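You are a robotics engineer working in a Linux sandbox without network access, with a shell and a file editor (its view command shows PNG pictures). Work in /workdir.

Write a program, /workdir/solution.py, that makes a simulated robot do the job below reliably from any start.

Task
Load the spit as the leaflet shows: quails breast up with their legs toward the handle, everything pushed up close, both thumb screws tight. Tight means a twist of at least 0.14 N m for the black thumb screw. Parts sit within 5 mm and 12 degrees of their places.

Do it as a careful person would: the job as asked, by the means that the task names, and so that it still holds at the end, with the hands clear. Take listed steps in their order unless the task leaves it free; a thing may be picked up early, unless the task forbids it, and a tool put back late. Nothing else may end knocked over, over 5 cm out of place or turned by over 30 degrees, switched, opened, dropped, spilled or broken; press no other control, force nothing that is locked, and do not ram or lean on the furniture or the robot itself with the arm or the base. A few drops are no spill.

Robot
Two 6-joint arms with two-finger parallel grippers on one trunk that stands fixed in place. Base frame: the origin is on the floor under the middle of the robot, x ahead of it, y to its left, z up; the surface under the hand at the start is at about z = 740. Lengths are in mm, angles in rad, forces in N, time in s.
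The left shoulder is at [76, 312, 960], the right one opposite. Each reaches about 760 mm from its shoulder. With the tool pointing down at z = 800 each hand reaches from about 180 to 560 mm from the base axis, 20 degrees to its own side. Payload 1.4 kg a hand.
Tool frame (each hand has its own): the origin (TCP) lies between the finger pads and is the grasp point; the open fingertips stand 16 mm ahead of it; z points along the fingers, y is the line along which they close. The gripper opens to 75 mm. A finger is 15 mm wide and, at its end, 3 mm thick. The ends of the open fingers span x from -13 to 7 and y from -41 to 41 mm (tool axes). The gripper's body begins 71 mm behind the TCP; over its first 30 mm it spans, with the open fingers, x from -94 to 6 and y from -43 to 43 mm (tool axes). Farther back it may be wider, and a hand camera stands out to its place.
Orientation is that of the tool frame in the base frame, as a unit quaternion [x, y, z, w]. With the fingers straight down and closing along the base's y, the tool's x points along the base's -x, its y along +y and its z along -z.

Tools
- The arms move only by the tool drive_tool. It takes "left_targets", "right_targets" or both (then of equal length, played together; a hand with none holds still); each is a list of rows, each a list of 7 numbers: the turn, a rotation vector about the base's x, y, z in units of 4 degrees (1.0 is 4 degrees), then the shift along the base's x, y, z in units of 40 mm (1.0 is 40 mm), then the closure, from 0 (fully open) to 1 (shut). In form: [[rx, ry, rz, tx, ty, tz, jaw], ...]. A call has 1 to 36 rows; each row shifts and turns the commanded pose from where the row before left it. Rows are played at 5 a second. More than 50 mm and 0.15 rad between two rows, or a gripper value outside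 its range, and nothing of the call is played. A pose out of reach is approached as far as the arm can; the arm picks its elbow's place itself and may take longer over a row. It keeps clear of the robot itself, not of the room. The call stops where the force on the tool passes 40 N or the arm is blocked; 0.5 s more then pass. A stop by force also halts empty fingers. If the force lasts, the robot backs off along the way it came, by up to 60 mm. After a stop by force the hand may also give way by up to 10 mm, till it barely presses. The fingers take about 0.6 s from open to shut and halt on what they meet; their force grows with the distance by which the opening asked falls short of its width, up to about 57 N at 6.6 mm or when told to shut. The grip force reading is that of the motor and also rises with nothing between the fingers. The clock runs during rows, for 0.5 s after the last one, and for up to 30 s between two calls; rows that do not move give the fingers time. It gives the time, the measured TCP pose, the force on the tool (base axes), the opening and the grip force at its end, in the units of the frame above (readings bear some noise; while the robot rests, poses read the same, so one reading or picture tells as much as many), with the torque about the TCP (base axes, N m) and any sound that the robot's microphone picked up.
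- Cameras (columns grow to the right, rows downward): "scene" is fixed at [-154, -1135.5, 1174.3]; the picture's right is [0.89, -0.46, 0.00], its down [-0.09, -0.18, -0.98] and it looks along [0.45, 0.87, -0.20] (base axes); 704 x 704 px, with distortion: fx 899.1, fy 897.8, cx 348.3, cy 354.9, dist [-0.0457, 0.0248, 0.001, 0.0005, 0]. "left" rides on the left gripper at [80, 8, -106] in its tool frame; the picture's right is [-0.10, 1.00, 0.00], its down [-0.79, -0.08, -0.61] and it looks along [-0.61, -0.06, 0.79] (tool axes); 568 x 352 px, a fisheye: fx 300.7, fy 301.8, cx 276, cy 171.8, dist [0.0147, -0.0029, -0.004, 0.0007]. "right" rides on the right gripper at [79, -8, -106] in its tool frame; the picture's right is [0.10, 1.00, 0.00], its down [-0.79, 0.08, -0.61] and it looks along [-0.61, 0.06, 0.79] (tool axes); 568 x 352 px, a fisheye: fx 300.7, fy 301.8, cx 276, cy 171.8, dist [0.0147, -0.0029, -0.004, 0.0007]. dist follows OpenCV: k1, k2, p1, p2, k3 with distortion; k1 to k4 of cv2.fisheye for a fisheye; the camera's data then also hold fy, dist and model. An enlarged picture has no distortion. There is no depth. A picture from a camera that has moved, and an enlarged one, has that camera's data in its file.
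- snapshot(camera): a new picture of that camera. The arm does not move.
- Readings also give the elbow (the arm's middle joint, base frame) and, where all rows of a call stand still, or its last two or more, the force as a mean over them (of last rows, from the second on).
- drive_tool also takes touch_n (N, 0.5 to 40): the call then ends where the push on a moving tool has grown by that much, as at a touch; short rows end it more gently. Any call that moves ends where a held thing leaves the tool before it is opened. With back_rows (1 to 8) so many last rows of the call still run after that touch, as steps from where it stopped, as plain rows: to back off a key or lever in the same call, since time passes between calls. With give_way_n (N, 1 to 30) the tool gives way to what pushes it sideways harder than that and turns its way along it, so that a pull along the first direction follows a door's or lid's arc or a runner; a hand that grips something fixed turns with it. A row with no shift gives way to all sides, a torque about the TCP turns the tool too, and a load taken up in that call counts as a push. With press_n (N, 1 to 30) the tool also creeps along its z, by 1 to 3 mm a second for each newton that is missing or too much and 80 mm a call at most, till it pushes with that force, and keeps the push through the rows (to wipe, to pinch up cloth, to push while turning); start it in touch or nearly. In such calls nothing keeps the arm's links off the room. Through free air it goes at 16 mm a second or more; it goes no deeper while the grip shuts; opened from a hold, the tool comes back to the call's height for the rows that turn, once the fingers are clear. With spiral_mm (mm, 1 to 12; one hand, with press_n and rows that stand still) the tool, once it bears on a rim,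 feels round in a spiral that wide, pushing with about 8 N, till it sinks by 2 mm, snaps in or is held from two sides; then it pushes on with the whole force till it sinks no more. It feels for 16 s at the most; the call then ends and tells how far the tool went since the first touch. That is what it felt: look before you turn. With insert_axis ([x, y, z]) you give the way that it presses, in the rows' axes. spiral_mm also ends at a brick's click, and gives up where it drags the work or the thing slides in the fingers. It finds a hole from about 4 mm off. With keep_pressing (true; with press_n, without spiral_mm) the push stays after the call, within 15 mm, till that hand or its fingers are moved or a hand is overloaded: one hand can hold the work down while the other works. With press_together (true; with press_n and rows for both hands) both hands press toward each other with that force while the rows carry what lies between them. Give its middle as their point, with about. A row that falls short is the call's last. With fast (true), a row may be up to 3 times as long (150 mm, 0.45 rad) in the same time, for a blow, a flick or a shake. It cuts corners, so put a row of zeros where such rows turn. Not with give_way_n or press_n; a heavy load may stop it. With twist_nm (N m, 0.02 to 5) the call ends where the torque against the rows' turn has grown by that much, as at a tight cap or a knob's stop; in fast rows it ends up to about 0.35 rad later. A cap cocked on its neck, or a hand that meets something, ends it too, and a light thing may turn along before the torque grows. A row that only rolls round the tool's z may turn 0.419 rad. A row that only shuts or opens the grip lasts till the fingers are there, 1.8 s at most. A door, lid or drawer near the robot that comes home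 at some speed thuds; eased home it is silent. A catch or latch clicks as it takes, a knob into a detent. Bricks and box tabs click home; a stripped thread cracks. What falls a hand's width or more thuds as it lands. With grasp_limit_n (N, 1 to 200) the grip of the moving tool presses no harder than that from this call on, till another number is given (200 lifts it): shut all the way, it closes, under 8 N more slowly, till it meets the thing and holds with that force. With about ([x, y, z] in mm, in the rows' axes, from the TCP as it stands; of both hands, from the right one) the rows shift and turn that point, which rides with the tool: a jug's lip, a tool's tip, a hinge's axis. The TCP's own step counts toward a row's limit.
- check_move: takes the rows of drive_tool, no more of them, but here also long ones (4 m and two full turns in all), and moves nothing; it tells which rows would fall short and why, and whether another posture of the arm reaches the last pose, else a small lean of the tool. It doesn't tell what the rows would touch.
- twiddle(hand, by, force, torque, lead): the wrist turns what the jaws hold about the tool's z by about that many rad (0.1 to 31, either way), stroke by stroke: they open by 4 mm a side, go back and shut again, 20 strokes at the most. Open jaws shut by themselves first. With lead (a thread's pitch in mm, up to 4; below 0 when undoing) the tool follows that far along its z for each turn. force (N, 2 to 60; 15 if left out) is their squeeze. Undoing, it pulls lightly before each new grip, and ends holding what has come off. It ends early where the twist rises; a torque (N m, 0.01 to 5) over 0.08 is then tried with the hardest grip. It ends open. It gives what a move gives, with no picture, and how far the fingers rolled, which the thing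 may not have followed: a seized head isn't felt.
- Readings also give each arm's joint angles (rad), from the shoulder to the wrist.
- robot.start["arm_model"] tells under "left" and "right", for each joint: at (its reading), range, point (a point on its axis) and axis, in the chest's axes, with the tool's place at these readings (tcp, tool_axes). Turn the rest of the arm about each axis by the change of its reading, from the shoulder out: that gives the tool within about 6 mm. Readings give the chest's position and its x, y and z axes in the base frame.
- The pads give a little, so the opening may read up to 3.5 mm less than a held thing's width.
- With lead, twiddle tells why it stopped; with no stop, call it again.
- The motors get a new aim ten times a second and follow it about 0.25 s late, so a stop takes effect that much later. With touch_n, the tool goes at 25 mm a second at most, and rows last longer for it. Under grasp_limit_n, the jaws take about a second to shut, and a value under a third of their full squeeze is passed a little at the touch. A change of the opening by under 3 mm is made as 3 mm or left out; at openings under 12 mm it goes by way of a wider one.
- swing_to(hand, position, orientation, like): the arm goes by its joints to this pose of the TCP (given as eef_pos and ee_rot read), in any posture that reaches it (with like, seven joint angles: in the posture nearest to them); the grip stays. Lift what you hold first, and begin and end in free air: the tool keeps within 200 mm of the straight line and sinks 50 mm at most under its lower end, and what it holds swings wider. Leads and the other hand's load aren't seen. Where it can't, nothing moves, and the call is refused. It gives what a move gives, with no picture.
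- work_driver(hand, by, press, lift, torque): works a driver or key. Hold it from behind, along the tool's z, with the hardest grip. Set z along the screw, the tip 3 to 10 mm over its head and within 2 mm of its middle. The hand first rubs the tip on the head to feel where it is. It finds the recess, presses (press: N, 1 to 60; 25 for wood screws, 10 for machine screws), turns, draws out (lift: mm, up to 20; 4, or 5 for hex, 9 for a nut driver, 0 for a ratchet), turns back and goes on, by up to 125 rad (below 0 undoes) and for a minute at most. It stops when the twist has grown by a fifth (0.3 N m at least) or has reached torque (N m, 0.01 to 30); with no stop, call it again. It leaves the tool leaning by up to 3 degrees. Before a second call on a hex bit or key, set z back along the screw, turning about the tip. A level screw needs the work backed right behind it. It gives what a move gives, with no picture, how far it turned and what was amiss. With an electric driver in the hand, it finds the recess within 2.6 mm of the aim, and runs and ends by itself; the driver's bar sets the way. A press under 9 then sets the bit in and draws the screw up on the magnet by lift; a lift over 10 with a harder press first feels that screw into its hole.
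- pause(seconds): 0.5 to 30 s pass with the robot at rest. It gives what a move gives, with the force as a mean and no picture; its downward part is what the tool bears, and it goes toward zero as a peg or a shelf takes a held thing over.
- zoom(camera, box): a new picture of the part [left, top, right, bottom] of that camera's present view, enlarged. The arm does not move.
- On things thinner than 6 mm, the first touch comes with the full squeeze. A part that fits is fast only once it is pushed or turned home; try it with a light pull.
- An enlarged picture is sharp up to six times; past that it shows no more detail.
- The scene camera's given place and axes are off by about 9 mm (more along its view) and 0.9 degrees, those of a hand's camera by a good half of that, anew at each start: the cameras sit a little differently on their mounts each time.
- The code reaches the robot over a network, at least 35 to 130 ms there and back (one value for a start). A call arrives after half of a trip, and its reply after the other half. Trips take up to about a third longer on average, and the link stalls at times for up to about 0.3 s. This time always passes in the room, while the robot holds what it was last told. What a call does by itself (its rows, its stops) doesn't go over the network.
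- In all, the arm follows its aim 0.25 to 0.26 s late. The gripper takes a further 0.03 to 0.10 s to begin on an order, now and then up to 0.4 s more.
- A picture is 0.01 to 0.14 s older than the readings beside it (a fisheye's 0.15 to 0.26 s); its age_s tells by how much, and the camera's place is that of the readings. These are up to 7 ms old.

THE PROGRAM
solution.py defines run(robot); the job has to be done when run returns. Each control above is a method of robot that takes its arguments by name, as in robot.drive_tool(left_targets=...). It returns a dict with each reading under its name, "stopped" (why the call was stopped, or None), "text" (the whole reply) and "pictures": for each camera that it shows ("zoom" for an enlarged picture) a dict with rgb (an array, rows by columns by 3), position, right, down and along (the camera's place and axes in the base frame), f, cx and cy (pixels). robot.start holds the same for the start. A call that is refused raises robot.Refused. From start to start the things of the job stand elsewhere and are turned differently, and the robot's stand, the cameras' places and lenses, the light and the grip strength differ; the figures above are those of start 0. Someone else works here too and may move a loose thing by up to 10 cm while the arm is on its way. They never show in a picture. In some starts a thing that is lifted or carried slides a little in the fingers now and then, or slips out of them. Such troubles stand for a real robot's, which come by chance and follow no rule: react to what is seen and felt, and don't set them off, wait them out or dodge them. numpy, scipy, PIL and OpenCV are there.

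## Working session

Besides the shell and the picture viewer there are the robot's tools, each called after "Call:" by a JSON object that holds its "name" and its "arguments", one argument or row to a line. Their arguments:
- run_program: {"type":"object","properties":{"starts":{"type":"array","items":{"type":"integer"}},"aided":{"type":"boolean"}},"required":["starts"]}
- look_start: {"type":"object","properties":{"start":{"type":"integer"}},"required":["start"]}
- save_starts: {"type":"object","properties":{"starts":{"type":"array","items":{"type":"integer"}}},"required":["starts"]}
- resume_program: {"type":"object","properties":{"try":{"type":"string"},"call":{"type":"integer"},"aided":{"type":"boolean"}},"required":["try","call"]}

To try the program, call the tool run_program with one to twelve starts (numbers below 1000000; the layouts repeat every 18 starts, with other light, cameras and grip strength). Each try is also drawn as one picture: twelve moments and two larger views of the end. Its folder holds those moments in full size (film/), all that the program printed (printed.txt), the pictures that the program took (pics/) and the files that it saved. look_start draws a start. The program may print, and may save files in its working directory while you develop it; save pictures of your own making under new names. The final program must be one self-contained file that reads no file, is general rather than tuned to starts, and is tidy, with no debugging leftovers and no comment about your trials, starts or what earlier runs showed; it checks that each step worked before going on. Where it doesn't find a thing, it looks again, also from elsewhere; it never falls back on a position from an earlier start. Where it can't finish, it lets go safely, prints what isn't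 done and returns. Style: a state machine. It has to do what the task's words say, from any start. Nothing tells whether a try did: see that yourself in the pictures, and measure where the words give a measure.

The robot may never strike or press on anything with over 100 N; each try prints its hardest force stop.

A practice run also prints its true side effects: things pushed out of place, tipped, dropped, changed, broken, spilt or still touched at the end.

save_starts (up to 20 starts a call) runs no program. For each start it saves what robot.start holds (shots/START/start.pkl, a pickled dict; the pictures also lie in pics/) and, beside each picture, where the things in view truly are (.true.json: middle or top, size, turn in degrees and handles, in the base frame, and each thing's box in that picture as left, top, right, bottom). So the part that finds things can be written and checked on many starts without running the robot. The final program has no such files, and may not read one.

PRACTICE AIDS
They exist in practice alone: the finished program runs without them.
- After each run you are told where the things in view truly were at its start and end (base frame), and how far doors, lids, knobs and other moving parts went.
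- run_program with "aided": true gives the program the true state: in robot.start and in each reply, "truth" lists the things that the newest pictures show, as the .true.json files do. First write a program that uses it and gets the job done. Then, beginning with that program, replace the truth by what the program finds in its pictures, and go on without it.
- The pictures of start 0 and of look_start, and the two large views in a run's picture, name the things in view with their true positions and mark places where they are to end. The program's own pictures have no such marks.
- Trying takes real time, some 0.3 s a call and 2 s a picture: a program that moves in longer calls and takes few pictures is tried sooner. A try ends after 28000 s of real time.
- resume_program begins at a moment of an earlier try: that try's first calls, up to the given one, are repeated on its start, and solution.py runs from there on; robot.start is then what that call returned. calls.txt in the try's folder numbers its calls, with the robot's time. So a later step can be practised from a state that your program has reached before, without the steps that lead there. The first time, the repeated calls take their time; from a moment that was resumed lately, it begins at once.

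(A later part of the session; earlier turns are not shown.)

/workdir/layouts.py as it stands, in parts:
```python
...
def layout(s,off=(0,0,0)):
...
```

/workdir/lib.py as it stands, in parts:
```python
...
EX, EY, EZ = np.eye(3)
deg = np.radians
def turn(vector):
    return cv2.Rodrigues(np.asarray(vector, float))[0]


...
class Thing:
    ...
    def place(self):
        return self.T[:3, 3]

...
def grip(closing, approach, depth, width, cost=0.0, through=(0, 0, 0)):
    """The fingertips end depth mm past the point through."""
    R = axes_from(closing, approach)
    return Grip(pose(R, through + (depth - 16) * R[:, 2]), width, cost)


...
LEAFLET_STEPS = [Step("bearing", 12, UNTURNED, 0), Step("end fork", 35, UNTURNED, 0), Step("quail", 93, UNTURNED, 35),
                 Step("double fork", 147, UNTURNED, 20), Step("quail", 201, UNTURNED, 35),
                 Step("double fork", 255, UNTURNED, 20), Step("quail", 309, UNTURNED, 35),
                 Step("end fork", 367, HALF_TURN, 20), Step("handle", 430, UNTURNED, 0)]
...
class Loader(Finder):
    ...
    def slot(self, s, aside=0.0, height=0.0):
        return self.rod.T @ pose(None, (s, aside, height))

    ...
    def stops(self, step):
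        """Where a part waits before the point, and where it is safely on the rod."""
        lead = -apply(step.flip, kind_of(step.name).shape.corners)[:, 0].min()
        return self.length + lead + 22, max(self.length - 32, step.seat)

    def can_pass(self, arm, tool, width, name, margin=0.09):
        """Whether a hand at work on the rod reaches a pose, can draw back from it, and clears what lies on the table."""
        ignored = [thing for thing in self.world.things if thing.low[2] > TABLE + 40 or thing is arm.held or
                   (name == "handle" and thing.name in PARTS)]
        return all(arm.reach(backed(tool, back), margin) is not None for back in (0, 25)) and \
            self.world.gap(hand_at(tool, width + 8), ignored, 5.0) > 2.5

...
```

```bash
cd /workdir && cat > t50.py <<'E'
from layouts import *
step=LEAFLET_STEPS[-1]
for s in (0,1,2,3,4,6,9,11,12,13,14,15,17):
    j=layout(s); j.length=448; waiting,safe=j.stops(step); out=[]
    for roll in (0,45,90):
        for way in (1,-1):
            ok=[]
            for lean in (-.9,-.6,-.3,0,.3,.6,.9):
                r=deg(roll); o=grip(turn(r*EX)@EY*-way,turn(r*EX)@turn(lean*EY)@-EZ,7,27,0,(8,0,0))
                for arm in j.arms:
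                    if all(j.can_pass(arm,j.slot(x)@o.T,o.width,step.name,.1) for x in np.linspace(waiting,safe-8,4)): ok.append('%s%.1f'%(arm.name[0],lean))
            if ok: out.append('%d/%+d: %s'%(roll,way,' '.join(ok)))
    print(s,j.rod.place[:2],' | '.join(out))
E
timeout 500 python3 t50.py; ./S 048 14 1170 1240 200
```

```text
0 [540. 340.] 0/+1: r0.6 r0.9 | 0/-1: r0.3 r0.6 r0.9 | 45/+1: r-0.6 r-0.3 r0.0 r0.3 r0.6 r0.9 | 45/-1: l-0.9 l-0.6 r0.0 r0.3 r0.6 r0.9 | 90/+1: l-0.9 l0.0 | 90/-1: l-0.3
1 [490. 240.] 0/+1: r-0.3 r0.0 r0.3 r0.6 | 0/-1: r-0.3 r0.0 r0.3 r0.6 r0.9 | 45/+1: r-0.9 r-0.6 r-0.3 r0.0 r0.3 r0.6 | 45/-1: l-0.9 r-0.3 r0.0 r0.3 r0.6 r0.9 | 90/+1: l-0.9 l-0.6 l-0.3 | 90/-1: l-0.9
2 [590. 290.] 45/+1: r-0.6 r-0.3 r0.0 r0.3 r0.6 r0.9 | 45/-1: r-0.3 r0.0 r0.3 r0.6 r0.9 | 90/+1: l-0.6 r-0.6 | 90/-1: l-0.9 r0.9
3 [540. 240.] 0/+1: r0.0 r0.3 r0.6 | 0/-1: r0.0 r0.3 r0.6 | 45/+1: r-0.6 r-0.3 r0.0 r0.3 r0.6 | 45/-1: r-0.3 r0.0 r0.3 r0.6 r0.9 | 90/+1: l-0.6
4 [490. 390.] 0/+1: r0.3 r0.6 r0.9 | 0/-1: l-0.9 r0.3 r0.6 r0.9 | 45/+1: r-0.3 r0.0 r0.3 r0.6 r0.9 | 45/-1: l-0.9 l-0.6 l-0.3 r0.3 r0.6 r0.9 | 90/-1: l0.0
6 [490. 290.] 0/+1: r0.0 r0.3 r0.6 r0.9 | 0/-1: r0.0 r0.3 r0.6 r0.9 | 45/+1: r-0.6 r-0.3 r0.0 r0.3 r0.6 r0.9 | 45/-1: l-0.9 l-0.6 r0.0 r0.3 r0.6 r0.9 | 90/+1: l0.0 | 90/-1: l-0.6
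9 [540. 140.] 0/+1: r-0.3 r0.0 r0.3 | 0/-1: r-0.6 r-0.3 r0.0 | 45/+1: r-0.9 r-0.6 r-0.3 r0.0 r0.3 | 45/-1: r-0.6 r-0.3 r0.0 r0.3 r0.6 r0.9
11 [540. 290.] 0/+1: r0.3 r0.6 r0.9 | 0/-1: r0.0 r0.3 r0.6 r0.9 | 45/+1: r-0.6 r-0.3 r0.0 r0.3 r0.6 r0.9 | 45/-1: l-0.9 r0.0 r0.3 r0.6 r0.9 | 90/+1: l-0.9 l-0.6 l-0.3 | 90/-1: l-0.9 l-0.6
12 [640. 340.] 45/+1: r-0.3 r0.0 r0.3 r0.6 r0.9 | 45/-1: r0.0 r0.3 r0.6 r0.9 | 90/+1: r-0.6 r-0.3 | 90/-1: l-0.9 r-0.6 r0.6 r0.9
13 [590. 340.] 45/+1: r-0.3 r0.0 r0.3 r0.6 r0.9 | 45/-1: l-0.9 r0.0 r0.3 r0.6 r0.9 | 90/+1: l-0.9 l-0.6 r-0.6 l-0.3 l0.0 | 90/-1: l-0.9 l-0.6 r0.9
14 [590. 240.] 45/+1: r-0.6 r-0.3 r0.0 r0.3 r0.6 | 45/-1: r-0.3 r0.0 r0.3 r0.6 r0.9 | 90/-1: r0.9
15 [490. 340.] 0/+1: r0.0 r0.3 r0.6 r0.9 | 0/-1: r0.0 r0.3 r0.6 r0.9 | 45/+1: r-0.6 r-0.3 r0.0 r0.3 r0.6 r0.9 | 45/-1: l-0.9 l-0.6 l-0.3 r0.0 r0.3 r0.6 r0.9 | 90/-1: l-0.3
17 [590. 190.] 45/+1: r-0.9 r-0.6 r-0.3 r0.0 r0.3 r0.6 | 45/-1: r-0.6 r-0.3 r0.0 r0.3 r0.6 r0.9 | 90/+1: r-0.9 | 90/-1: r0.9
1174   observe handle 0.59 [694.3 -381.5 754.5] y57.1 r[0.3 -0.2 0.1] d[-0.8 0.3 0.4] TRUE [696, -381, 753] y57 t0
1174   transfer right c2.3 [-26.2 6.1 13.6] x[55.2 6.4 14.0] z[15.4 -22.8 -50.3] to [505.0 -95.0 753.3] x[-0.0 -57.3 0.0] z[-40.5 0.0 40.5] 0.3s
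1178   take handle 0.63 [695.2 -379.0 753.8] y56.9 r[0.1 0.3 -0.1] d[2.6 0.6 0.0] TRUE [696, -381, 753] y57 t0
1182 !! drive_tool {'stopped': 'stopped in row 1 (right hand): the held thing left the tool'}
1182 TROUBLE Trouble the fingers did not get hold of the handle ['fetch', 'transfer', 'lift', 'take', 'failure']
1182 STATE recover handle
1196   observe handle 0.66 [705.9 -387.7 758.2] y61.2 r[1.1 -0.7 4.1] d[1.1 -13.1 4.3] TRUE [712, -386, 753] y61 t0
1197 STATE clear handle
1197 STATE fetch handle
1203   observe handle 0.80 [707.5 -385.7 757.3] y61.0 r[-0.1 0.4 -0.1] d[2.5 -0.4 2.0] TRUE [712, -386, 753] y61 t0
1203   transfer right c2.7 [-7.9 4.4 10.9] x[-41.6 -4.4 -39.1] z[37.8 -20.5 -37.9] to [400.0 -60.0 754.1] x[57.3 0.0 0.0] z[0.0 -31.7 47.8] 0.1s
1207   take handle 0.84 [707.7 -388.4 753.6] y60.8 r[-0.3 0.2 -0.3] d[-2.3 -1.5 -1.3] TRUE [712, -386, 753] y61 t0
1214   settle miss 2.2 r[-0.3 -0.0 -0.4] d[1.6 -1.0 -0.9] take
1215   took right handle 27.4 [-7.9 4.4 10.9] x[-41.6 -4.4 -39.1] z[37.8 -20.5 -37.9]
1221   slide right 0.3/9.0 r[0.7 -0.9 -0.1] d[4.0 2.7 0.0] 25.5
1221   let_go handle [297.6 -185.2 -57.7] x[-0.2 57.3 0.9] z[32.3 -0.6 47.4]
1231   observe handle 0.61 [409.4 -52.6 754.6] y-9.6 r[0.4 -6.8 -6.8] d[6.3 2.8 -1.0] TRUE [410, -53, 753] y-10 t0
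1235   take handle 0.70 [410.7 -52.5 754.6] y-9.6 r[-0.1 -0.1 0.1] d[1.3 0.8 0.4] TRUE [410, -53, 753] y-10 t0
1238   took right handle 26.3 [8.0 6.4 6.4] x[-57.3 0.0 0.0] z[0.0 -40.5 -40.5]
```

```bash
cd /workdir && ./S 048 13 2200 2400 170 "boss\|check_hold" | tail -60; for s in 2 6 10 11 12 27; do echo; echo -n "$s: "; grep " stroke" runs/048_start$s/log.txt | sed 's/.*d\[[^]]*\] \[\([^]]*\)\] [0-9.]* \(.\).*/\1 \2/' | awk '{printf "%d%s ", $3, ($4=="N"?"":"*")}'; done
```

```text
2205   settle miss 1.7 r[-0.7 -0.6 -0.3] d[0.4 0.7 0.3] turn_knob
2207   stroke r[-1.2 -0.6 -122.8] d[-5.4 11.5 1.2] [0.0 -2.0 2.0] 23.8 None
2213   settle miss 1.7 r[0.1 -0.5 0.5] d[0.4 1.2 1.7] turn_knob
2215   stroke r[-0.3 0.2 -124.5] d[-4.5 8.6 0.1] [-5.0 -4.0 0.0] 23.5 None
2224   stroke r[-0.5 -1.4 -123.4] d[-5.8 8.5 -0.3] [-9.0 2.0 6.0] 23.5 None
2230   settle miss 3.3 r[-0.3 0.8 0.1] d[-2.1 -0.9 -7.7] turn_knob
2232   stroke r[-3.3 -0.7 -123.5] d[-4.6 10.7 0.6] [-3.0 3.0 1.0] 23.8 None
2237   stroke r[-0.5 -1.0 -123.9] d[-2.1 10.2 1.4] [-2.0 0.0 3.0] 23.5 None
2242   stroke r[-0.5 -0.7 -123.8] d[-5.3 9.6 -0.8] [-9.0 -2.0 0.0] 23.5 None
2250   stroke r[0.0 -0.9 -123.9] d[-5.1 9.8 -0.6] [-6.0 -3.0 0.0] 23.5 None
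2257   stroke r[0.2 -1.5 -124.1] d[-6.9 9.9 0.0] [-16.0 2.0 0.0] 23.5 None
2263   stroke r[0.3 -0.6 -124.4] d[-3.5 8.4 0.1] [-6.0 -3.0 4.0] 23.5 None
2269   stroke r[-1.6 -1.1 -123.0] d[-4.1 11.8 0.7] [0.0 -3.0 0.0] 23.8 None
2273   stroke r[-0.1 -0.5 -124.1] d[-4.9 9.5 -0.2] [-9.0 -5.0 -2.0] 23.5 None
2277   stroke r[-0.6 -0.3 -124.2] d[-4.3 9.4 -0.3] [-10.0 -3.0 0.0] 23.5 None
2282   stroke r[0.2 -0.6 -124.4] d[-5.2 8.7 -0.2] [-7.0 0.0 -2.0] 23.5 None
2286   stroke r[-0.6 -0.6 -123.6] d[-3.9 11.1 1.0] [-7.0 -1.0 3.0] 23.5 None
2290   stroke r[-0.8 0.1 -124.1] d[-4.6 10.8 0.1] [-11.0 0.0 -1.0] 23.5 None
2295   stroke r[-0.2 -0.9 -124.1] d[-5.0 10.1 0.1] [-8.0 -4.0 -1.0] 23.5 None
2303   stroke r[0.4 -0.7 -124.3] d[-4.0 9.2 0.7] [-5.0 -5.0 0.0] 23.5 None
2311   stroke r[-1.4 -1.1 -123.1] d[-5.9 10.7 0.3] [-8.0 5.0 35.0] 23.5 None
2319   stroke r[-2.7 -0.4 -123.3] d[-3.3 8.3 1.5] [-6.0 3.0 31.0] 23.5 None
2327   stroke r[-2.4 -1.3 -123.1] d[-3.4 6.8 2.5] [-8.0 4.0 29.0] 23.5 None
2333   stroke r[-1.5 -1.9 -122.7] d[-4.2 7.9 0.9] [-6.0 2.0 28.0] 23.5 None
2340   settle miss 1.5 r[-0.7 0.1 0.2] d[-0.8 0.5 -0.2] turn_knob
2342   stroke r[-2.1 -2.1 -123.5] d[-2.1 5.4 1.7] [-5.0 -1.0 35.0] 23.5 None
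2350   stroke r[-2.3 -2.2 -124.1] d[-3.0 5.4 0.5] [-11.0 8.0 31.0] 23.2 None
2356 !! drive_tool {'stopped': 'stopped in row 17 (right hand): the held thing left the tool'}
2356   stroke r[0.9 -0.7 -84.2] d[-9.8 12.9 2.4] [-2.0 2.0 -3.0] 0.0 stopped in row 17 (right hand): the held thing left the tool
2363   settle miss 25.1 r[0.3 7.5 -0.1] d[-22.0 -2.1 4.5] turn_knob
2363 TROUBLE Trouble the fingers do not get round the knob 'turn_screw', 'turn_knob', 'failure']
2363 STATE recover screw
2376   measure_screw screw 0.19 [588.7 -30.6 865.7] y-175.9 r[0.0 -0.4 0.7] d[4.5 -2.3 1.1] TRUE [590, -50, 852] y-12 t0
2391   identify 3 [642.0 -18.0] 1 0.77 screw [646.4 -25.8 758.8] x[57.0 -5.7 0.6] z[-0.6 0.1 57.3] TRUE [590, -50, 852] y-12 t0
2392 STATE clear screw
2392 STATE fetch screw
2398   observe screw 0.11 [638.5 -31.4 764.3] y1.2 r[0.1 -0.2 6.9] d[-7.2 -6.3 5.6] TRUE [590, -50, 852] y-12 t0
2398 TROUBLE Missing the screw is not where it was 'fetch', 'observe']
2399 STATE recover screw

2: 1 0 1 0 3 4 2 4 3 2 3 4 0 2 7 1 3 0* 13* 4 0 4 4 7 -1 1 2 7 -1 1 4 5 2 1 -1 3 2 2 21 -6* 23 29 22 19 -1* 10* -5 31 19 16 -5* 26 20 17* 22 -4* 13* -7 23 -3* 24 25 28* 
6: 3 4 3 3 -1 2 2 -1 5 4 3 1 2 7* 33 28 -1* 0 4 4 2 6 4 6 5 1 4 7 3 5 4 20 1* 1* -2* -9* 6* -4 27 -6* 13* 
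10: 4 6 4 5 1 -1 4 6 1 4 4 7 4 -2* 16* 3 5 3 4 -1 1 6 4 4 4 4 4 2 2 22 0* 41 17* -7 19 16* 16* 
11: 6 2 8 3 0 5 3 6 2 1 -1 5 0 18 -6* 29 20 35 3* -2* 32 8* 5 7 4 4 7 7 1 6 5 5 4 5 5 6 5 1 0* 23* 
12: 2 1 1 5 -1 -1 -4 0 3 2 -2 -1 -1 2 3 5 2 -1 6 10* 24 -2* 9 15 20 17* 28* -4 4 1 2 -1 -2 -1 -1 -1 -3 -4 -2 0 1 3 -2 2 2 1 0 0 -3 3 1 24 6* 28* -8 21 12* 29 28 22* 
27: 1 0 2 4 2 3 2 6 2 4 5 4 3 2 4 -4 -4* 18 18 10* 3 4 6 4 5 8 2 3 8 6 3 9 4 25 5* 14 8 4 27 7* 11 8 4 -6* 19* -7 25 16* 4 7 1 3* 3 23* -8 5* 7 17* 
```

```bash
cd /workdir && ls && wc -l src/*.py && cat e.py build.sh && cat src/j_scan.py
```

```text
L
LG
S
__pycache__
build.sh
dev.py
e.py
ed1.py
ed10.py
ed11.py
ed12.py
ed13.py
ed2.py
ed3.py
ed4.py
ed5.py
ed6.py
ed7.py
ed8.py
ed9.py
exp10.py
exp5.py
exp6.py
exp7.py
exp8.py
exp9.py
exp_common.py
layouts.py
lg.py
lib.py
lint.py
m1.txt
m2.py
m2.txt
mj.py
mock.py
mont.py
mp.py
o1.txt
o2.txt
old
pics
q1.py
q2.py
q3.py
q4.py
q5.py
q6.py
q7.py
qb.py
qe.py
qm.py
qm2.py
qm3.py
qo.py
qt.py
qt2.py
qt3.py
qt4.py
qt5.py
qt6.py
qv.py
rodcases.pkl
runs
screw_dev.py
shots
show_truth.py
skills_dev.py
solution.py
src
start0
state
surveys
t1.py
t10.py
t11.py
t12.py
t13.py
t14.py
t15.py
t16.py
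t17.py
t18.py
t19.py
t2.py
t20.py
t21.py
t22.py
t23.py
t24.py
t25.py
t26.py
t27.py
t3.py
t30.py
t31.py
t32.py
t33.py
t34.py
t35.py
t36.py
t37.py
t38.py
t39.py
t4.py
t40.py
t41.py
t42.py
t43.py
t44.py
t45.py
t46.py
t47.py
t48.py
t49.py
t5.py
t50.py
t5m.py
t6.py
t7.py
t8.py
t9.py
tv.py
v
   170 src/a_base.py
   395 src/b_robot.py
   153 src/c_calib.py
   167 src/d_shapes.py
   138 src/e_fit.py
   185 src/f_world.py
   174 src/g_parts.py
   193 src/h_plans.py
   159 src/i_hands.py
   277 src/j_scan.py
   354 src/k_rod.py
   149 src/l_screws.py
   368 src/m_job.py
  2882 total
import glob
def files(): return sorted(glob.glob('/workdir/src/*.py'))
def sub(a,b,path=None,all=False):
    hits=[f for f in ([path] if path else files()) if a in open(f).read()]
    assert len(hits)==1 or (all and hits),(hits,a[:70])
    for f in hits:
        s=open(f).read(); assert all or s.count(a)==1,('many',a[:70]); open(f,'w').write(s.replace(a,b))
def cut(a,b,new):
    """replace from a up to (not including) b"""
    hits=[f for f in files() if a in open(f).read()]; assert len(hits)==1,(hits,a[:70])
    s=open(hits[0]).read(); assert s.count(a)==1,('many',a); i=s.index(a); j=s.index(b,i+1) if b else len(s); open(hits[0],'w').write(s[:i]+new+s[j:])
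#!/bin/bash
# lib.py = library + development helpers; solution.py = that + an experiment file
cd /workdir; cat src/[a-z]_*.py exp_common.py > lib.py; cat lib.py $1 > solution.py; python3 -m py_compile solution.py


# ---------------------------------------------------------------------------
# Finding things: a map of the table made from many wide views
# ---------------------------------------------------------------------------
class Map:
    """The table from above. tint: brightness, red against green and green against blue, all against the table's."""
    STEP, CORNER, SIZE = 2.0, np.array([180.0, -720.0]), (350, 720)

    def __init__(self, views, border=None):
        self.views = views
        self.places = self.CORNER + self.STEP * np.stack(np.indices(self.SIZE), -1)
        points = np.dstack([self.places, np.full(self.SIZE, TABLE + 8)])
        layers = np.full((*self.SIZE, 4, len(views)), 255, np.uint8)
        for k, view in enumerate(views):
            near = norm(points - view.eye) < 600
            pixels = np.full((*self.SIZE, 2), -1.0)
            pixels[near] = view.project(points[near])
            edges = norm(view.slopes(1.0))
            edges = cv2.GaussianBlur(np.clip(edges - 2.5 * np.median(edges), 0, 0.08), (0, 0), 2.5)
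            shown = view.shows(pixels)
            layers[shown, :, k] = sample(np.dstack([view.rgb, 2500 * edges]), pixels)[shown].round()
        layers.sort(kind="stable")
        count = (layers[..., 3:, :] < 255).sum(-1, keepdims=True)
        known = count[..., 0, 0] >= 2
        middle = np.take_along_axis(layers, np.maximum(count - 1, 0) // 2, -1)[..., 0].astype(np.float32)
        colour = np.log(middle[..., :3] + 25)
        central = known & (np.abs(self.places - (480, 0)) < (120, 500)).all(-1)
        colour -= np.median(colour[central if border is None else known], axis=0)
        self.tint = colour @ np.array([[1 / 3, 1, 0], [1 / 3, -1, 1], [1 / 3, 0, -1]]) * known[..., None]
        self.edges = np.minimum(middle[..., 3] / 100, 1) * known
        self.border = self.table_border(known) if border is None else border
        self.open = self.footprint([self.border[:, 0]], 12)
        self.edges *= cv2.erode(self.open, np.ones((25, 25), np.uint8), borderValue=0)

    def table_border(self, known):
        plain = known & (self.edges < 0.2) & (self.tint[..., 1:].sum(-1) < 0.27) & (self.tint[..., 0] > -0.55)
        labels = cv2.connectedComponents(cv2.erode(plain.astype(np.uint8), np.ones((7, 7), np.uint8)))[1]
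        return cv2.convexHull(self.places[labels == np.bincount(labels[labels > 0]).argmax()].astype(np.float32))

    def footprint(self, outlines, grow=0.0, corner=CORNER, size=SIZE, filled=True):
        mask = np.zeros(size, np.uint8)
        for outline in outlines:
            hull = cv2.convexHull(np.rint((outline[:, 1::-1] - corner[::-1]) / self.STEP).astype(np.int32))
            cv2.fillConvexPoly(mask, hull, int(filled))
            cv2.polylines(mask, [hull], True, 1, 1 + int(2 * grow / self.STEP))
        return mask.astype(np.float32)

    def likeness(self, tint, spread):
        """Where the map has about a tint, near edges."""
        return np.exp(-0.5 * norm((self.tint - tint) / spread) ** 2) * np.minimum(8 * cv2.blur(self.edges, (21, 21)), 1)

    def strike_out(self, thing):
        """Takes a thing out of the search; of one that parts may lie on, only its edge."""
        if thing.name == "leaflet":
            self.open *= 1 - self.footprint([apply(thing.T, [(-210, 0, 0), (210, 0, 0), (290, 400, 0), (-290, 400, 0)])], 10)
        elif thing.name in ("stand", "holder", "tray"):
            self.edges *= 1 - self.footprint([apply(thing.T, thing.shape.pieces[0])], 9, filled=False)
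        elif thing.low[2] < TABLE + 25:
            self.open *= 1 - self.footprint([apply(thing.T, piece) for piece in thing.shape.pieces], 8)

    def spots(self, score, pieces, yaws, contrast=1.0, least=0.1, apart=30):
        """Yields level poses at which the pieces cover much of a score and their surroundings little, best first."""
        half = int((max(norm(piece[:, :2]).max() for piece in pieces) + 14) / self.STEP)
        window = np.full(2, -half * self.STEP), (2 * half + 1,) * 2
        best, which = np.zeros(self.SIZE, np.float32), np.zeros(self.SIZE)
        for yaw in yaws:
            inner, outer = (self.footprint([piece @ turn(yaw * EZ).T for piece in pieces], grow, *window) for grow in (0, 12))
            kernel = inner / inner.sum() - contrast * (outer - inner) / (outer - inner).sum()
            response = cv2.filter2D(score.astype(np.float32), -1, kernel, borderType=cv2.BORDER_CONSTANT)
            best, which = np.maximum(best, response), np.where(response > best, yaw, which)
        while (best * self.open).max() > least:
            peak = np.unravel_index((best * self.open).argmax(), self.SIZE)
            best[norm(self.places - self.places[peak]) < apart] = 0
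            yield pose(turn(which[peak] * EZ), np.r_[self.places[peak], TABLE])

    def spots_of(self, name):
        """Yields the likely places of a part that has a colour of its own; without a name, of anything with edges."""
        if name in ("quail", "handle"):
            return self.spots(self.likeness(*TINTS[name]), kind_of(name).shape.pieces, HALF_CIRCLE[::5], 0.7, 0.12, 40)
        score, contrast = (self.likeness(*TINTS[name]), 0.7) if name else (self.edges * self.open, 0.4)
        return self.spots(score, upright(lathe([(0, 12)])), [0.0], contrast, 0.12, 22)

    def views_at(self, point, count):
        """The nearest views that show a point."""
        return sorted((view for view in self.views if view.shows(view.project(point[None]), 12)[0]),
                      key=lambda view: norm(view.eye - point))[:count]


TINTS = {"stand": ((-0.69, -0.21, 0.02), (0.25, 0.08, 0.08)), "holder": ((0, -0.43, -0.25), (0.3, 0.15, 0.12)),
         "bearing": ((-0.3, 0.16, 0.56), (0.35, 0.12, 0.2)), "handle": ((-0.34, 0.26, 0.21), (0.25, 0.09, 0.09)),
         "quail": ((0.1, 0.1, 0.035), (0.2, 0.035, 0.04)), "screw": ((-0.9, 0, 0), (0.35, 0.09, 0.09))}
HALF_CIRCLE = np.arange(60) * np.pi / 60
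TO_THE_RIGHT = np.arange(-12, 13) * 0.04 - np.pi / 2


def find_stand(chart):
    for spot in chart.spots(chart.likeness(*TINTS["stand"]), STAND.pieces[:1], TO_THE_RIGHT[9:16]):
        T, found = search(STAND, swung(shifted(spot, ROD_HEIGHT * EZ), EZ, np.arange(-3, 4) * 0.04), grid([30, 14, 16]),
                          chart.views_at(spot[:3, 3], 10), (0.02, 0.02, 0.05, 8, 8, 8), spans=(5, 4, 3, 2))
        if found > 0.35:
            return T
    raise Missing("the stand is not seen")


def find_furniture(chart, rod):
    """The leaflet, the holder and the tray, as far as they are in view."""
    brightness = cv2.blur(chart.tint[..., 0], (5, 15))
    brightening = np.clip((np.roll(brightness, -11, 0) - np.roll(brightness, 11, 0)) / 0.25, 0, 1) * chart.edges
    things = []
    for name, shape, height, score, pieces, yaws in (
            ("leaflet", LEAFLET, 0, brightening * (chart.places[..., 0] > rod.place[0] - 40),
             [block((-210, -1, 0), (210, 1, 0)).reshape(-1, 3)], TO_THE_RIGHT),
            ("holder", HOLDER, 9, chart.likeness(*TINTS["holder"]), HOLDER.pieces, HALF_CIRCLE),
            ("tray", TRAY, 7, chart.edges, TRAY.pieces[1:], HALF_CIRCLE)):
        for spot in itertools.islice(chart.spots(score * chart.open, pieces, yaws, 0.2, 0.5), 1):
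            T, _ = search(shape, swung(shifted(spot, height * EZ), EZ, (0, -0.025, 0.025)), grid([12, 12, 0]),
                          chart.views_at(spot[:3, 3], 14), (0.005, 0.005, 0.04, 8, 8, 1.5), 1, spans=(5, 4, 3, 2))
            things.append(Thing(name, shape, T))
            chart.strike_out(things[-1])
    return things


def levelling(points):
    """The move of the frame that brings points, which lie on the table, to the table's height."""
    middle = np.mean(points, 0)
    rows, heights = np.c_[np.ones(len(points)), (points - middle)[:, :2]], points[:, 2] - TABLE
    plane = np.array([np.median(heights), 0, 0])
    for scale in (6, 3, 2, 2):
        weighted = rows.T / (1 + ((heights - rows @ plane) / scale) ** 2) ** 2
        plane = np.linalg.solve(weighted @ rows + np.diag([0, 1, 1]) / 0.012 ** 2, weighted @ heights)
    return shifted(turned(np.eye(4), np.array([-plane[2], plane[1], 0]), middle), -plane[0] * EZ)


FORKS = ["end fork", "double fork"]
PARTS = collections.Counter({"quail": 3, "handle": 1, "bearing": 1, "screw": 2, "end fork": 2, "double fork": 2})


class Finder(Hands):
    """Finding the spit and its parts."""

    def __init__(self, robot):
        super().__init__(robot)
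        self.rod = self.length = None

    def move_frame(self, move, views=()):
        for view in views:
            view.T = move @ view.T
        for thing in self.world.things[1:]:
            thing.put(move @ thing.T)
        for arm in self.arms:
            arm.base = move @ arm.base

    def look_round(self):
        """Calibrates the arms and finds the stand; returns the views."""
        self.world, self.rod = World(), None
        for arm in self.arms:
            arm.regain_aim()
        shots = survey(self.arms)
        calibrate(self.arms, shots)
        views = [shot[3] for shot in shots]
        T = find_stand(Map(views))
        self.rod = Thing("rod", ROD, T)
        self.world.things += [Thing("stand", STAND, T), self.rod]
        self.move_frame(levelling(apply(T, [-ROD_HEIGHT * EZ])), views)
        return views

    def level(self):
        """Sets the frame level with the table that the parts lie on."""
        feet = [thing.place - (kind_of(thing.name).rests[0][2, 3] + 4 * (thing.name == "quail")) * EZ
                for thing in self.world.named(*PARTS)]
        self.move_frame(levelling(np.array(feet + [self.rod.place - ROD_HEIGHT * EZ])))

    def look_again(self):
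        """Looks over the whole table for the parts that are not where they were thought to be."""
        for arm in self.arms:
            self.use(arm, FULL_OPENING)
        for arm in self.arms:
            self.world.travel(arm, SURVEY_JOINTS[0])
        self.take_stock(self.chart_table([shot[3] for shot in survey(self.arms)]))

    def look_near(self, place):
        """Looks round a place for the parts that are not where they were thought to be."""
        arm, point, views = self.nearest_arm(place), np.r_[place[:2], TABLE + 15], []
        self.use(arm, FULL_OPENING)
        for _ in range(5):
            self.world.travel(arm, self.world.viewpoint(arm, point, (), [unit(point - view.eye) for view in views], 240))
            views.append(arm.snapshot())
        chart = self.chart(views, self.world.border)
        chart.open *= norm(chart.places - place[:2]) < 170
        self.take_stock(chart, trusting=True)

    def chart(self, views, border=None):
        tall = [thing for thing in self.world.things[1:] if thing.high[2] > TABLE + 75 and thing.name != "leaflet"]
        for view in views:
            view.cover(tall, TABLE + 25)
        return Map(views, border)

    def chart_table(self, views):
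        """Maps the whole table and places the furniture on it."""
        chart, world = self.chart(views), self.world
        world.border = chart.border
        world.things = [thing for thing in world.things if thing.name not in ("leaflet", "holder", "tray")]
        world.things += find_furniture(chart, self.rod)
        return chart

    def take_stock(self, chart, trusting=False):
        """Forgets the parts that have gone from their places, and finds those that are lacking.

        If trusting, a clear fit to the map's views will do for a part with a colour of its own.
        Any other find is checked from close by."""
        world, doubtful = self.world, []
        for thing in self.on_table():
            near = world.screen(chart.views_at(thing.place, 7), thing.place, 50, [thing])
            if len(near) > 3 and locate(thing.name, [thing.T], grid([4, 4, 0]), near, lying(thing.name))[1] < 0.28:
                world.things.remove(thing)
        for thing in world.things[1:]:
            chart.strike_out(thing)
        for name in ("quail", "handle", "bearing", "screw", None):
            for spot in itertools.islice(chart.spots_of(name), PARTS[name] + 2 if name else 12):
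                names = [lacking for lacking in self.lacking() if name in (lacking, None)]
                near = chart.views_at(spot[:3, 3], 7)
                if names and len(near) > 2:
                    found, thing = self.identify(spot[:3, 3], names, near)
                    if found > 0.45:
                        chart.strike_out(thing)
                    if trusting and name and found > 0.48 + 0.06 * (name == "screw"):
                        world.things.append(thing)
                    else:
                        doubtful.append((found + 0.1 * bool(name), thing.place if found > 0.4 else spot[:3, 3]))
        tried = []
        for _, place in sorted(doubtful, key=lambda entry: -entry[0]):
            place, names = np.r_[place[:2], TABLE], self.lacking()
            known = tried + [thing.place for thing in self.on_table()]
            if names and len(tried) < 3 + 2 * len(names) + len(known) * trusting and \
                    all(norm((place - other)[:2]) > 24 for other in known):
                tried.append(place)
                names = sorted(set(names + FORKS * any(name in FORKS for name in names)))
                with contextlib.suppress(Trouble):
                    found, thing = self.identify(place, names, self.close_views(place + 16 * EZ, 150, 3))
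                    if found > kind_of(thing.name).sure + 0.06 * (thing.name in FORKS):
                        world.things.append(thing)

    def on_table(self):
        return [thing for thing in self.world.named(*PARTS) if thing.low[2] < TABLE + 25]

    def lacking(self):
        return list(PARTS - collections.Counter(thing.name for thing in self.world.things))

    def identify(self, spot, names, views):
        """The named part that fits best near a spot and is not known yet, after the share of its edges found."""
        fits = []
        for name in names:
            found, T = fit_at_spot(name, spot, self.world.screen(views, spot, 70), name in self.upset)
            thing = Thing(name, kind_of(name).shape, T)
            new = all(norm(thing.place - other.place) > 15 for other in self.on_table())
            fits.append((found * (new and self.world.gap([thing], enough=1.0) > -8), thing))
        return max(fits, key=lambda entry: entry[0])

    def measure_rod(self):
        stand, = self.world.named("stand")
        ends = []
        for arm, shape, s, size, reach in ((self.arms[0], COLLAR, 0, 110, [8, 8, 6]),
                                           (self.arms[1], ROD_END, ROD_LENGTH, 130, [26, 14, 8])):
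            guess = self.rod.T @ pose(None, s * EX)
            for sure in (0.35, 0.32, 0.28):
                views = self.close_views(apply(guess, (-15 if s else 10, 0, 0)), size, 3, [self.rod], arm)
                T, found = search(shape, [guess], grid(reach), views, (0.02, 0.01, 0.03, 8, 8, 8))
                if found > sure:
                    break
            else:
                raise Trouble("the rod is not seen clearly")
            ends.append(T[:3, 3])
        along = unit(ends[1] - ends[0])
        self.length = norm(ends[1] - ends[0])
        self.rod.put(pose(axes_from(np.cross(EZ, along), np.cross(along, np.cross(EZ, along))), ends[0]))
        stand.put(self.rod.T)
```

```bash
cd /workdir && cat src/g_parts.py
```

```text
# ---------------------------------------------------------------------------
# The parts and the ways to hold them
# ---------------------------------------------------------------------------
Grip = collections.namedtuple("Grip", "T width cost spare give", defaults=(18.0, 0.0))
Grip.__doc__ = """T: the tool's pose in the part's frame; spare: how much wider than the part the fingers open;
give: how much narrower the part gets as the fingers turn it square to them."""
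Hold = collections.namedtuple("Hold", "middle axis round width cost")
Hold.__doc__ = """A place to grip: the fingers close along the axis, or across it where the place is round."""
Kind = collections.namedtuple("Kind", "shape rests half squeeze sure alike holds mounts")
Kind.__doc__ = """rests: its poses on a table, the usual one first; half: half its length on the rod; sure: the share
of its edges that tells it is there; alike: turns that leave it the same; mounts: grips for putting it on the spit."""
UNTURNED, HALF_TURN = np.eye(4), pose(turn(np.pi * EZ))
QUARTER_ROLLS = [pose(turn(k * np.pi / 2 * EX)) for k in range(4)]
SCREW_REACH, BOSS_TOP, APPROACH = 34.0, 21.0, 30.0


def grip(closing, approach, depth, width, cost=0.0, through=(0, 0, 0)):
    """The fingertips end depth mm past the point through."""
    R = axes_from(closing, approach)
    return Grip(pose(R, through + (depth - 16) * R[:, 2]), width, cost)


def corner_grips(width, tines=True):
    """The fingers close along the rod, above it and on the robot's side of it, clear of the rod and the tines."""
    found = []
    for tilt in (0.3, 0.42, 0.54, 0.66, 0.76, 0.9, 1.05):
        approach = np.array([0, np.sin(tilt), -np.cos(tilt)])
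        depth = max(5.2 * (np.sin(tilt) + np.cos(tilt)) + 0.5, tines * (10.5 * np.sin(tilt) + 2.3))
        found.append(grip(-EX, approach, -depth, width, abs(tilt - 0.5), 2 * np.cross(-EX, approach)))
    return found


def side_grips(width, depth, rolls, through, spare=18.0):
    """The fingers close across the rod; way -1 has the camera on the stand's side."""
    return [grip(turn(roll * EX) @ EY * -way, turn(roll * EX) @ turn(lean * EY) @ -EZ, depth, width,
                 min(roll, 0.8) + abs(lean) + 0.1 * way, through)._replace(spare=spare)
            for way in (1, -1) for roll in rolls for lean in (0.0, 0.3, -0.3, 0.6)]


def fingertips(name):
    """Shut fingers that push on the back of a part with their tips."""
    options = []
    for option in corner_grips(0, name != "bearing"):
        T = backed(shifted(option.T, (kind_of(name).half + 3.2) * EX), -9 if name == "handle" else 0)
        options.append(option._replace(T=turned(T, -0.22 * T[:3, 0], apply(T, (0, 0, 16))), spare=0))
    return options


def knob_grip(tilt):
    """In the screw's frame: the fingers hold the knob and lean by tilt from the screw's axis."""
    return grip(-EY, np.cos(tilt) * EX - np.sin(tilt) * EZ, 5, 24.5, 0.5 * tilt)


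def standing(knob, azimuth):
    """Pose of an upright screw whose knob grips point toward the azimuth."""
    back = -np.array([np.cos(azimuth), np.sin(azimuth), 0.0])
    return pose(np.c_[-EZ, np.cross(back, -EZ), back], knob)


def fork_holds(length, tine_places):
    """Across a fork's block, along it at its middle or at a corner, and on a tine."""
    return ([Hold((0, 0, 0), EY, False, 28, 0), Hold((0, 0, 0), EX, False, length, 0.2)] +
            [Hold((0, y, z), EX, False, length, 0.6) for y in (-9, 9) for z in (-7.5, 7.5)] +
            [Hold((x, y, 0), EX, True, 3, 2.5) for x in tine_places for y in (-10.5, 10.5)])


def resting(height, vector=(0, 0, 0)):
    return pose(turn(vector), height * EZ)


@functools.cache
def kind_of(name):
    middle, flips, square_turn = (0, 0, 0), (UNTURNED, HALF_TURN), np.pi / 2
    if name == "bearing":
        return Kind(BEARING, [resting(15), resting(15, np.pi / 4 * EX), resting(12, square_turn * EY)], 12, 30, 0.45,
                    [a @ b for a in QUARTER_ROLLS for b in flips],
                    [Hold(middle, EX, False, 24, 0), Hold(middle, EX, True, 30, 0.3)], corner_grips(24, False))
    if name == "end fork":
        return Kind(END_FORK, [resting(11), resting(14, square_turn * EX), resting(14, -square_turn * EX),
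                               resting(11, -square_turn * EY), resting(21, np.pi * EX),
                               pose(turn(0.42 * EY) @ turn(np.pi * EX), 22 * EZ)],
                    11, 40, 0.45, [UNTURNED],
                    fork_holds(22, (26, 36)) + [Hold((0, 0, 17), EZ, True, 14, 1.0), Hold((21, 0, 0), EY, False, 24, 1.2)],
                    corner_grips(22))
    if name == "double fork":
        return Kind(DOUBLE_FORK, [resting(11), resting(14, square_turn * EX)], 7, 40, 0.45,
                    [a @ b for a in QUARTER_ROLLS[::2] for b in flips],
                    fork_holds(14, (-32, -22, 22, 32)) + [Hold((x, 0, 0), EY, False, 24, 1.2) for x in (-19, 19)] +
                    [Hold(middle, EZ, False, 22, 0.1)],
                    corner_grips(14))
    if name == "handle":
        return Kind(HANDLE, [resting(13.3), resting(13.3, np.pi / 4 * EX)], 50, 50, 0.35, QUARTER_ROLLS,
                    [Hold((x, 0, 0), EX, True, 27, abs(x) / 35) for x in (0, -20, 20, -38, 38)],
                    side_grips(27, 7, (0.0, np.pi / 4, square_turn), (8, 0, 0)))
    if name == "quail":
        return Kind(QUAIL, [resting(21.5), resting(27, square_turn * EX), resting(27, -square_turn * EX),
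                            resting(31, np.pi * EX)], 47, 16, 0.38, [UNTURNED],
                    [Hold((-6, 0, 1), EY, False, 54, 0), Hold((-6, 0, 5), EX, True, 54, 1.0)],
                    side_grips(56, 13, (0.0, 0.2, 0.35), (-4, 0, 4)) + side_grips(56, 7, (0.42,), (-4, 0, 5), 14) +
                    side_grips(56, 13, (0.55, 0.7, 0.85), (4, 0, 4)))
    return Kind(SCREW, [resting(12.3), resting(13.8, 0.35 * EY), resting(34, square_turn * EY),
                        resting(7, -square_turn * EY)], 0, 40, 0.45, [pose(turn(k * np.pi / 6 * EX)) for k in range(12)],
                [Hold(middle, EX, True, 24.5, 0), Hold(middle, EX, False, 14, 0.8), Hold((18, 0, 0), EX, True, 11, 0.8)],
                [knob_grip(tilt) for tilt in (0.3, 0.55, 0.8, 0.95, 1.1)])


def next_rests(thing):
    """How a part is to be laid: in its usual way or, if it lies upside down, first on its side."""
    rests = kind_of(thing.name).rests
    if thing.name in ("quail", "end fork") and thing.T[2, 2] < -0.5:
        return rests[1:3]
    return rests[:2 if thing.name in ("handle", "bearing") else 1]


def is_toppled(thing):
    return all(thing.T[2, :3] @ (rest @ alike)[2, :3] < 0.9
               for rest in next_rests(thing) for alike in kind_of(thing.name).alike)


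def view_size(thing):
    return 45 + (thing.shape.high - thing.shape.low).max()


def lying(name, toppled=False):
    """How far a part on the table may stray from a guess of its pose."""
    roll = {"screw": 0.01, "bearing": 0.2, "handle": 0.2}.get(name, 0.2 if toppled else 0.03)
    return roll, 0.1 if toppled or name == "screw" else 0.03, 0.1, 5, 5, 5


def locate(name, guesses, shifts, views, spread):
    """The pose of a part near one of the guesses, and the share of its edges that were found."""
    best_of, spans = (5, (5, 5, 4, 4, 3, 3, 2.5, 2.5, 2, 2, 1.5, 1.2)) if name == "quail" else (3, (3, 2.5, 1.8, 1.2, 0.8))
    return search(kind_of(name).shape, guesses, shifts, views, spread, best_of, spans=spans,
                  view_slack=0.9 if len(views) > 1 else 0.05)


def fit_at_spot(name, spot, views, toppled):
    """Share of edges found and pose of the best fit of a part near a spot; if toppled, it may lie any way up."""
    kind, fits = kind_of(name), []
    for rests, spread in ((kind.rests[:1], lying(name)), (kind.rests[1:] * toppled, lying(name, True))):
        if rests and not any(found > kind.sure + 0.2 for _, found in fits):
            guesses = [pose(turn(yaw * EZ), spot) @ rest for rest in rests for yaw in np.arange(24) * np.pi / 12]
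            fits.append(locate(name, guesses, grid([18 if name in ("screw", "bearing") else 30] * 2 + [10]), views, spread))
            fits.append(locate(name, swung(fits[-1][0], EZ, np.arange(-3, 4) * 0.05), grid([8, 8, 4]), views, spread))
    return max(fits, key=lambda result: result[1])[::-1]


def wrong_way_round(T, views):
    """Whether a handle at T would have its steel end where the views show wood."""
    redder = 0.0
    for view in views:
        facing = 13 * unit(apply(inverse(T), view.eye) * [0, 1, 1])
        pixels = view.project(apply(T, facing + np.outer([-45, -42, -39, 37, 40, 43], EX)))
        redness = np.log(sample(view.rgb, pixels) + 25.0) @ [1, 0, -1]
        redder += (np.median(redness[:3]) - np.median(redness[3:])) * view.shows(pixels).all()
    return redder > 0.1


def settled(name, T):
    """The pose in which a part comes to rest on the table when it is let go at T."""
    kind = kind_of(name)
    rest = max((rest @ alike for rest in kind.rests for alike in kind.alike), key=lambda rest: rest[2, :3] @ T[2, :3])
    R = T[:3, :3] @ rest[:3, :3].T
    return pose(turn(np.arctan2(R[1, 0] - R[0, 1], R[0, 0] + R[1, 1]) * EZ), np.r_[T[:2, 3], TABLE]) @ rest


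def swung(T, axis, angles, about=None):
    return [turned(T, angle * axis, T[:3, 3] if about is None else about) for angle in angles]


def backed(T, distance):
    return shifted(T, -distance * T[:3, 2])
```

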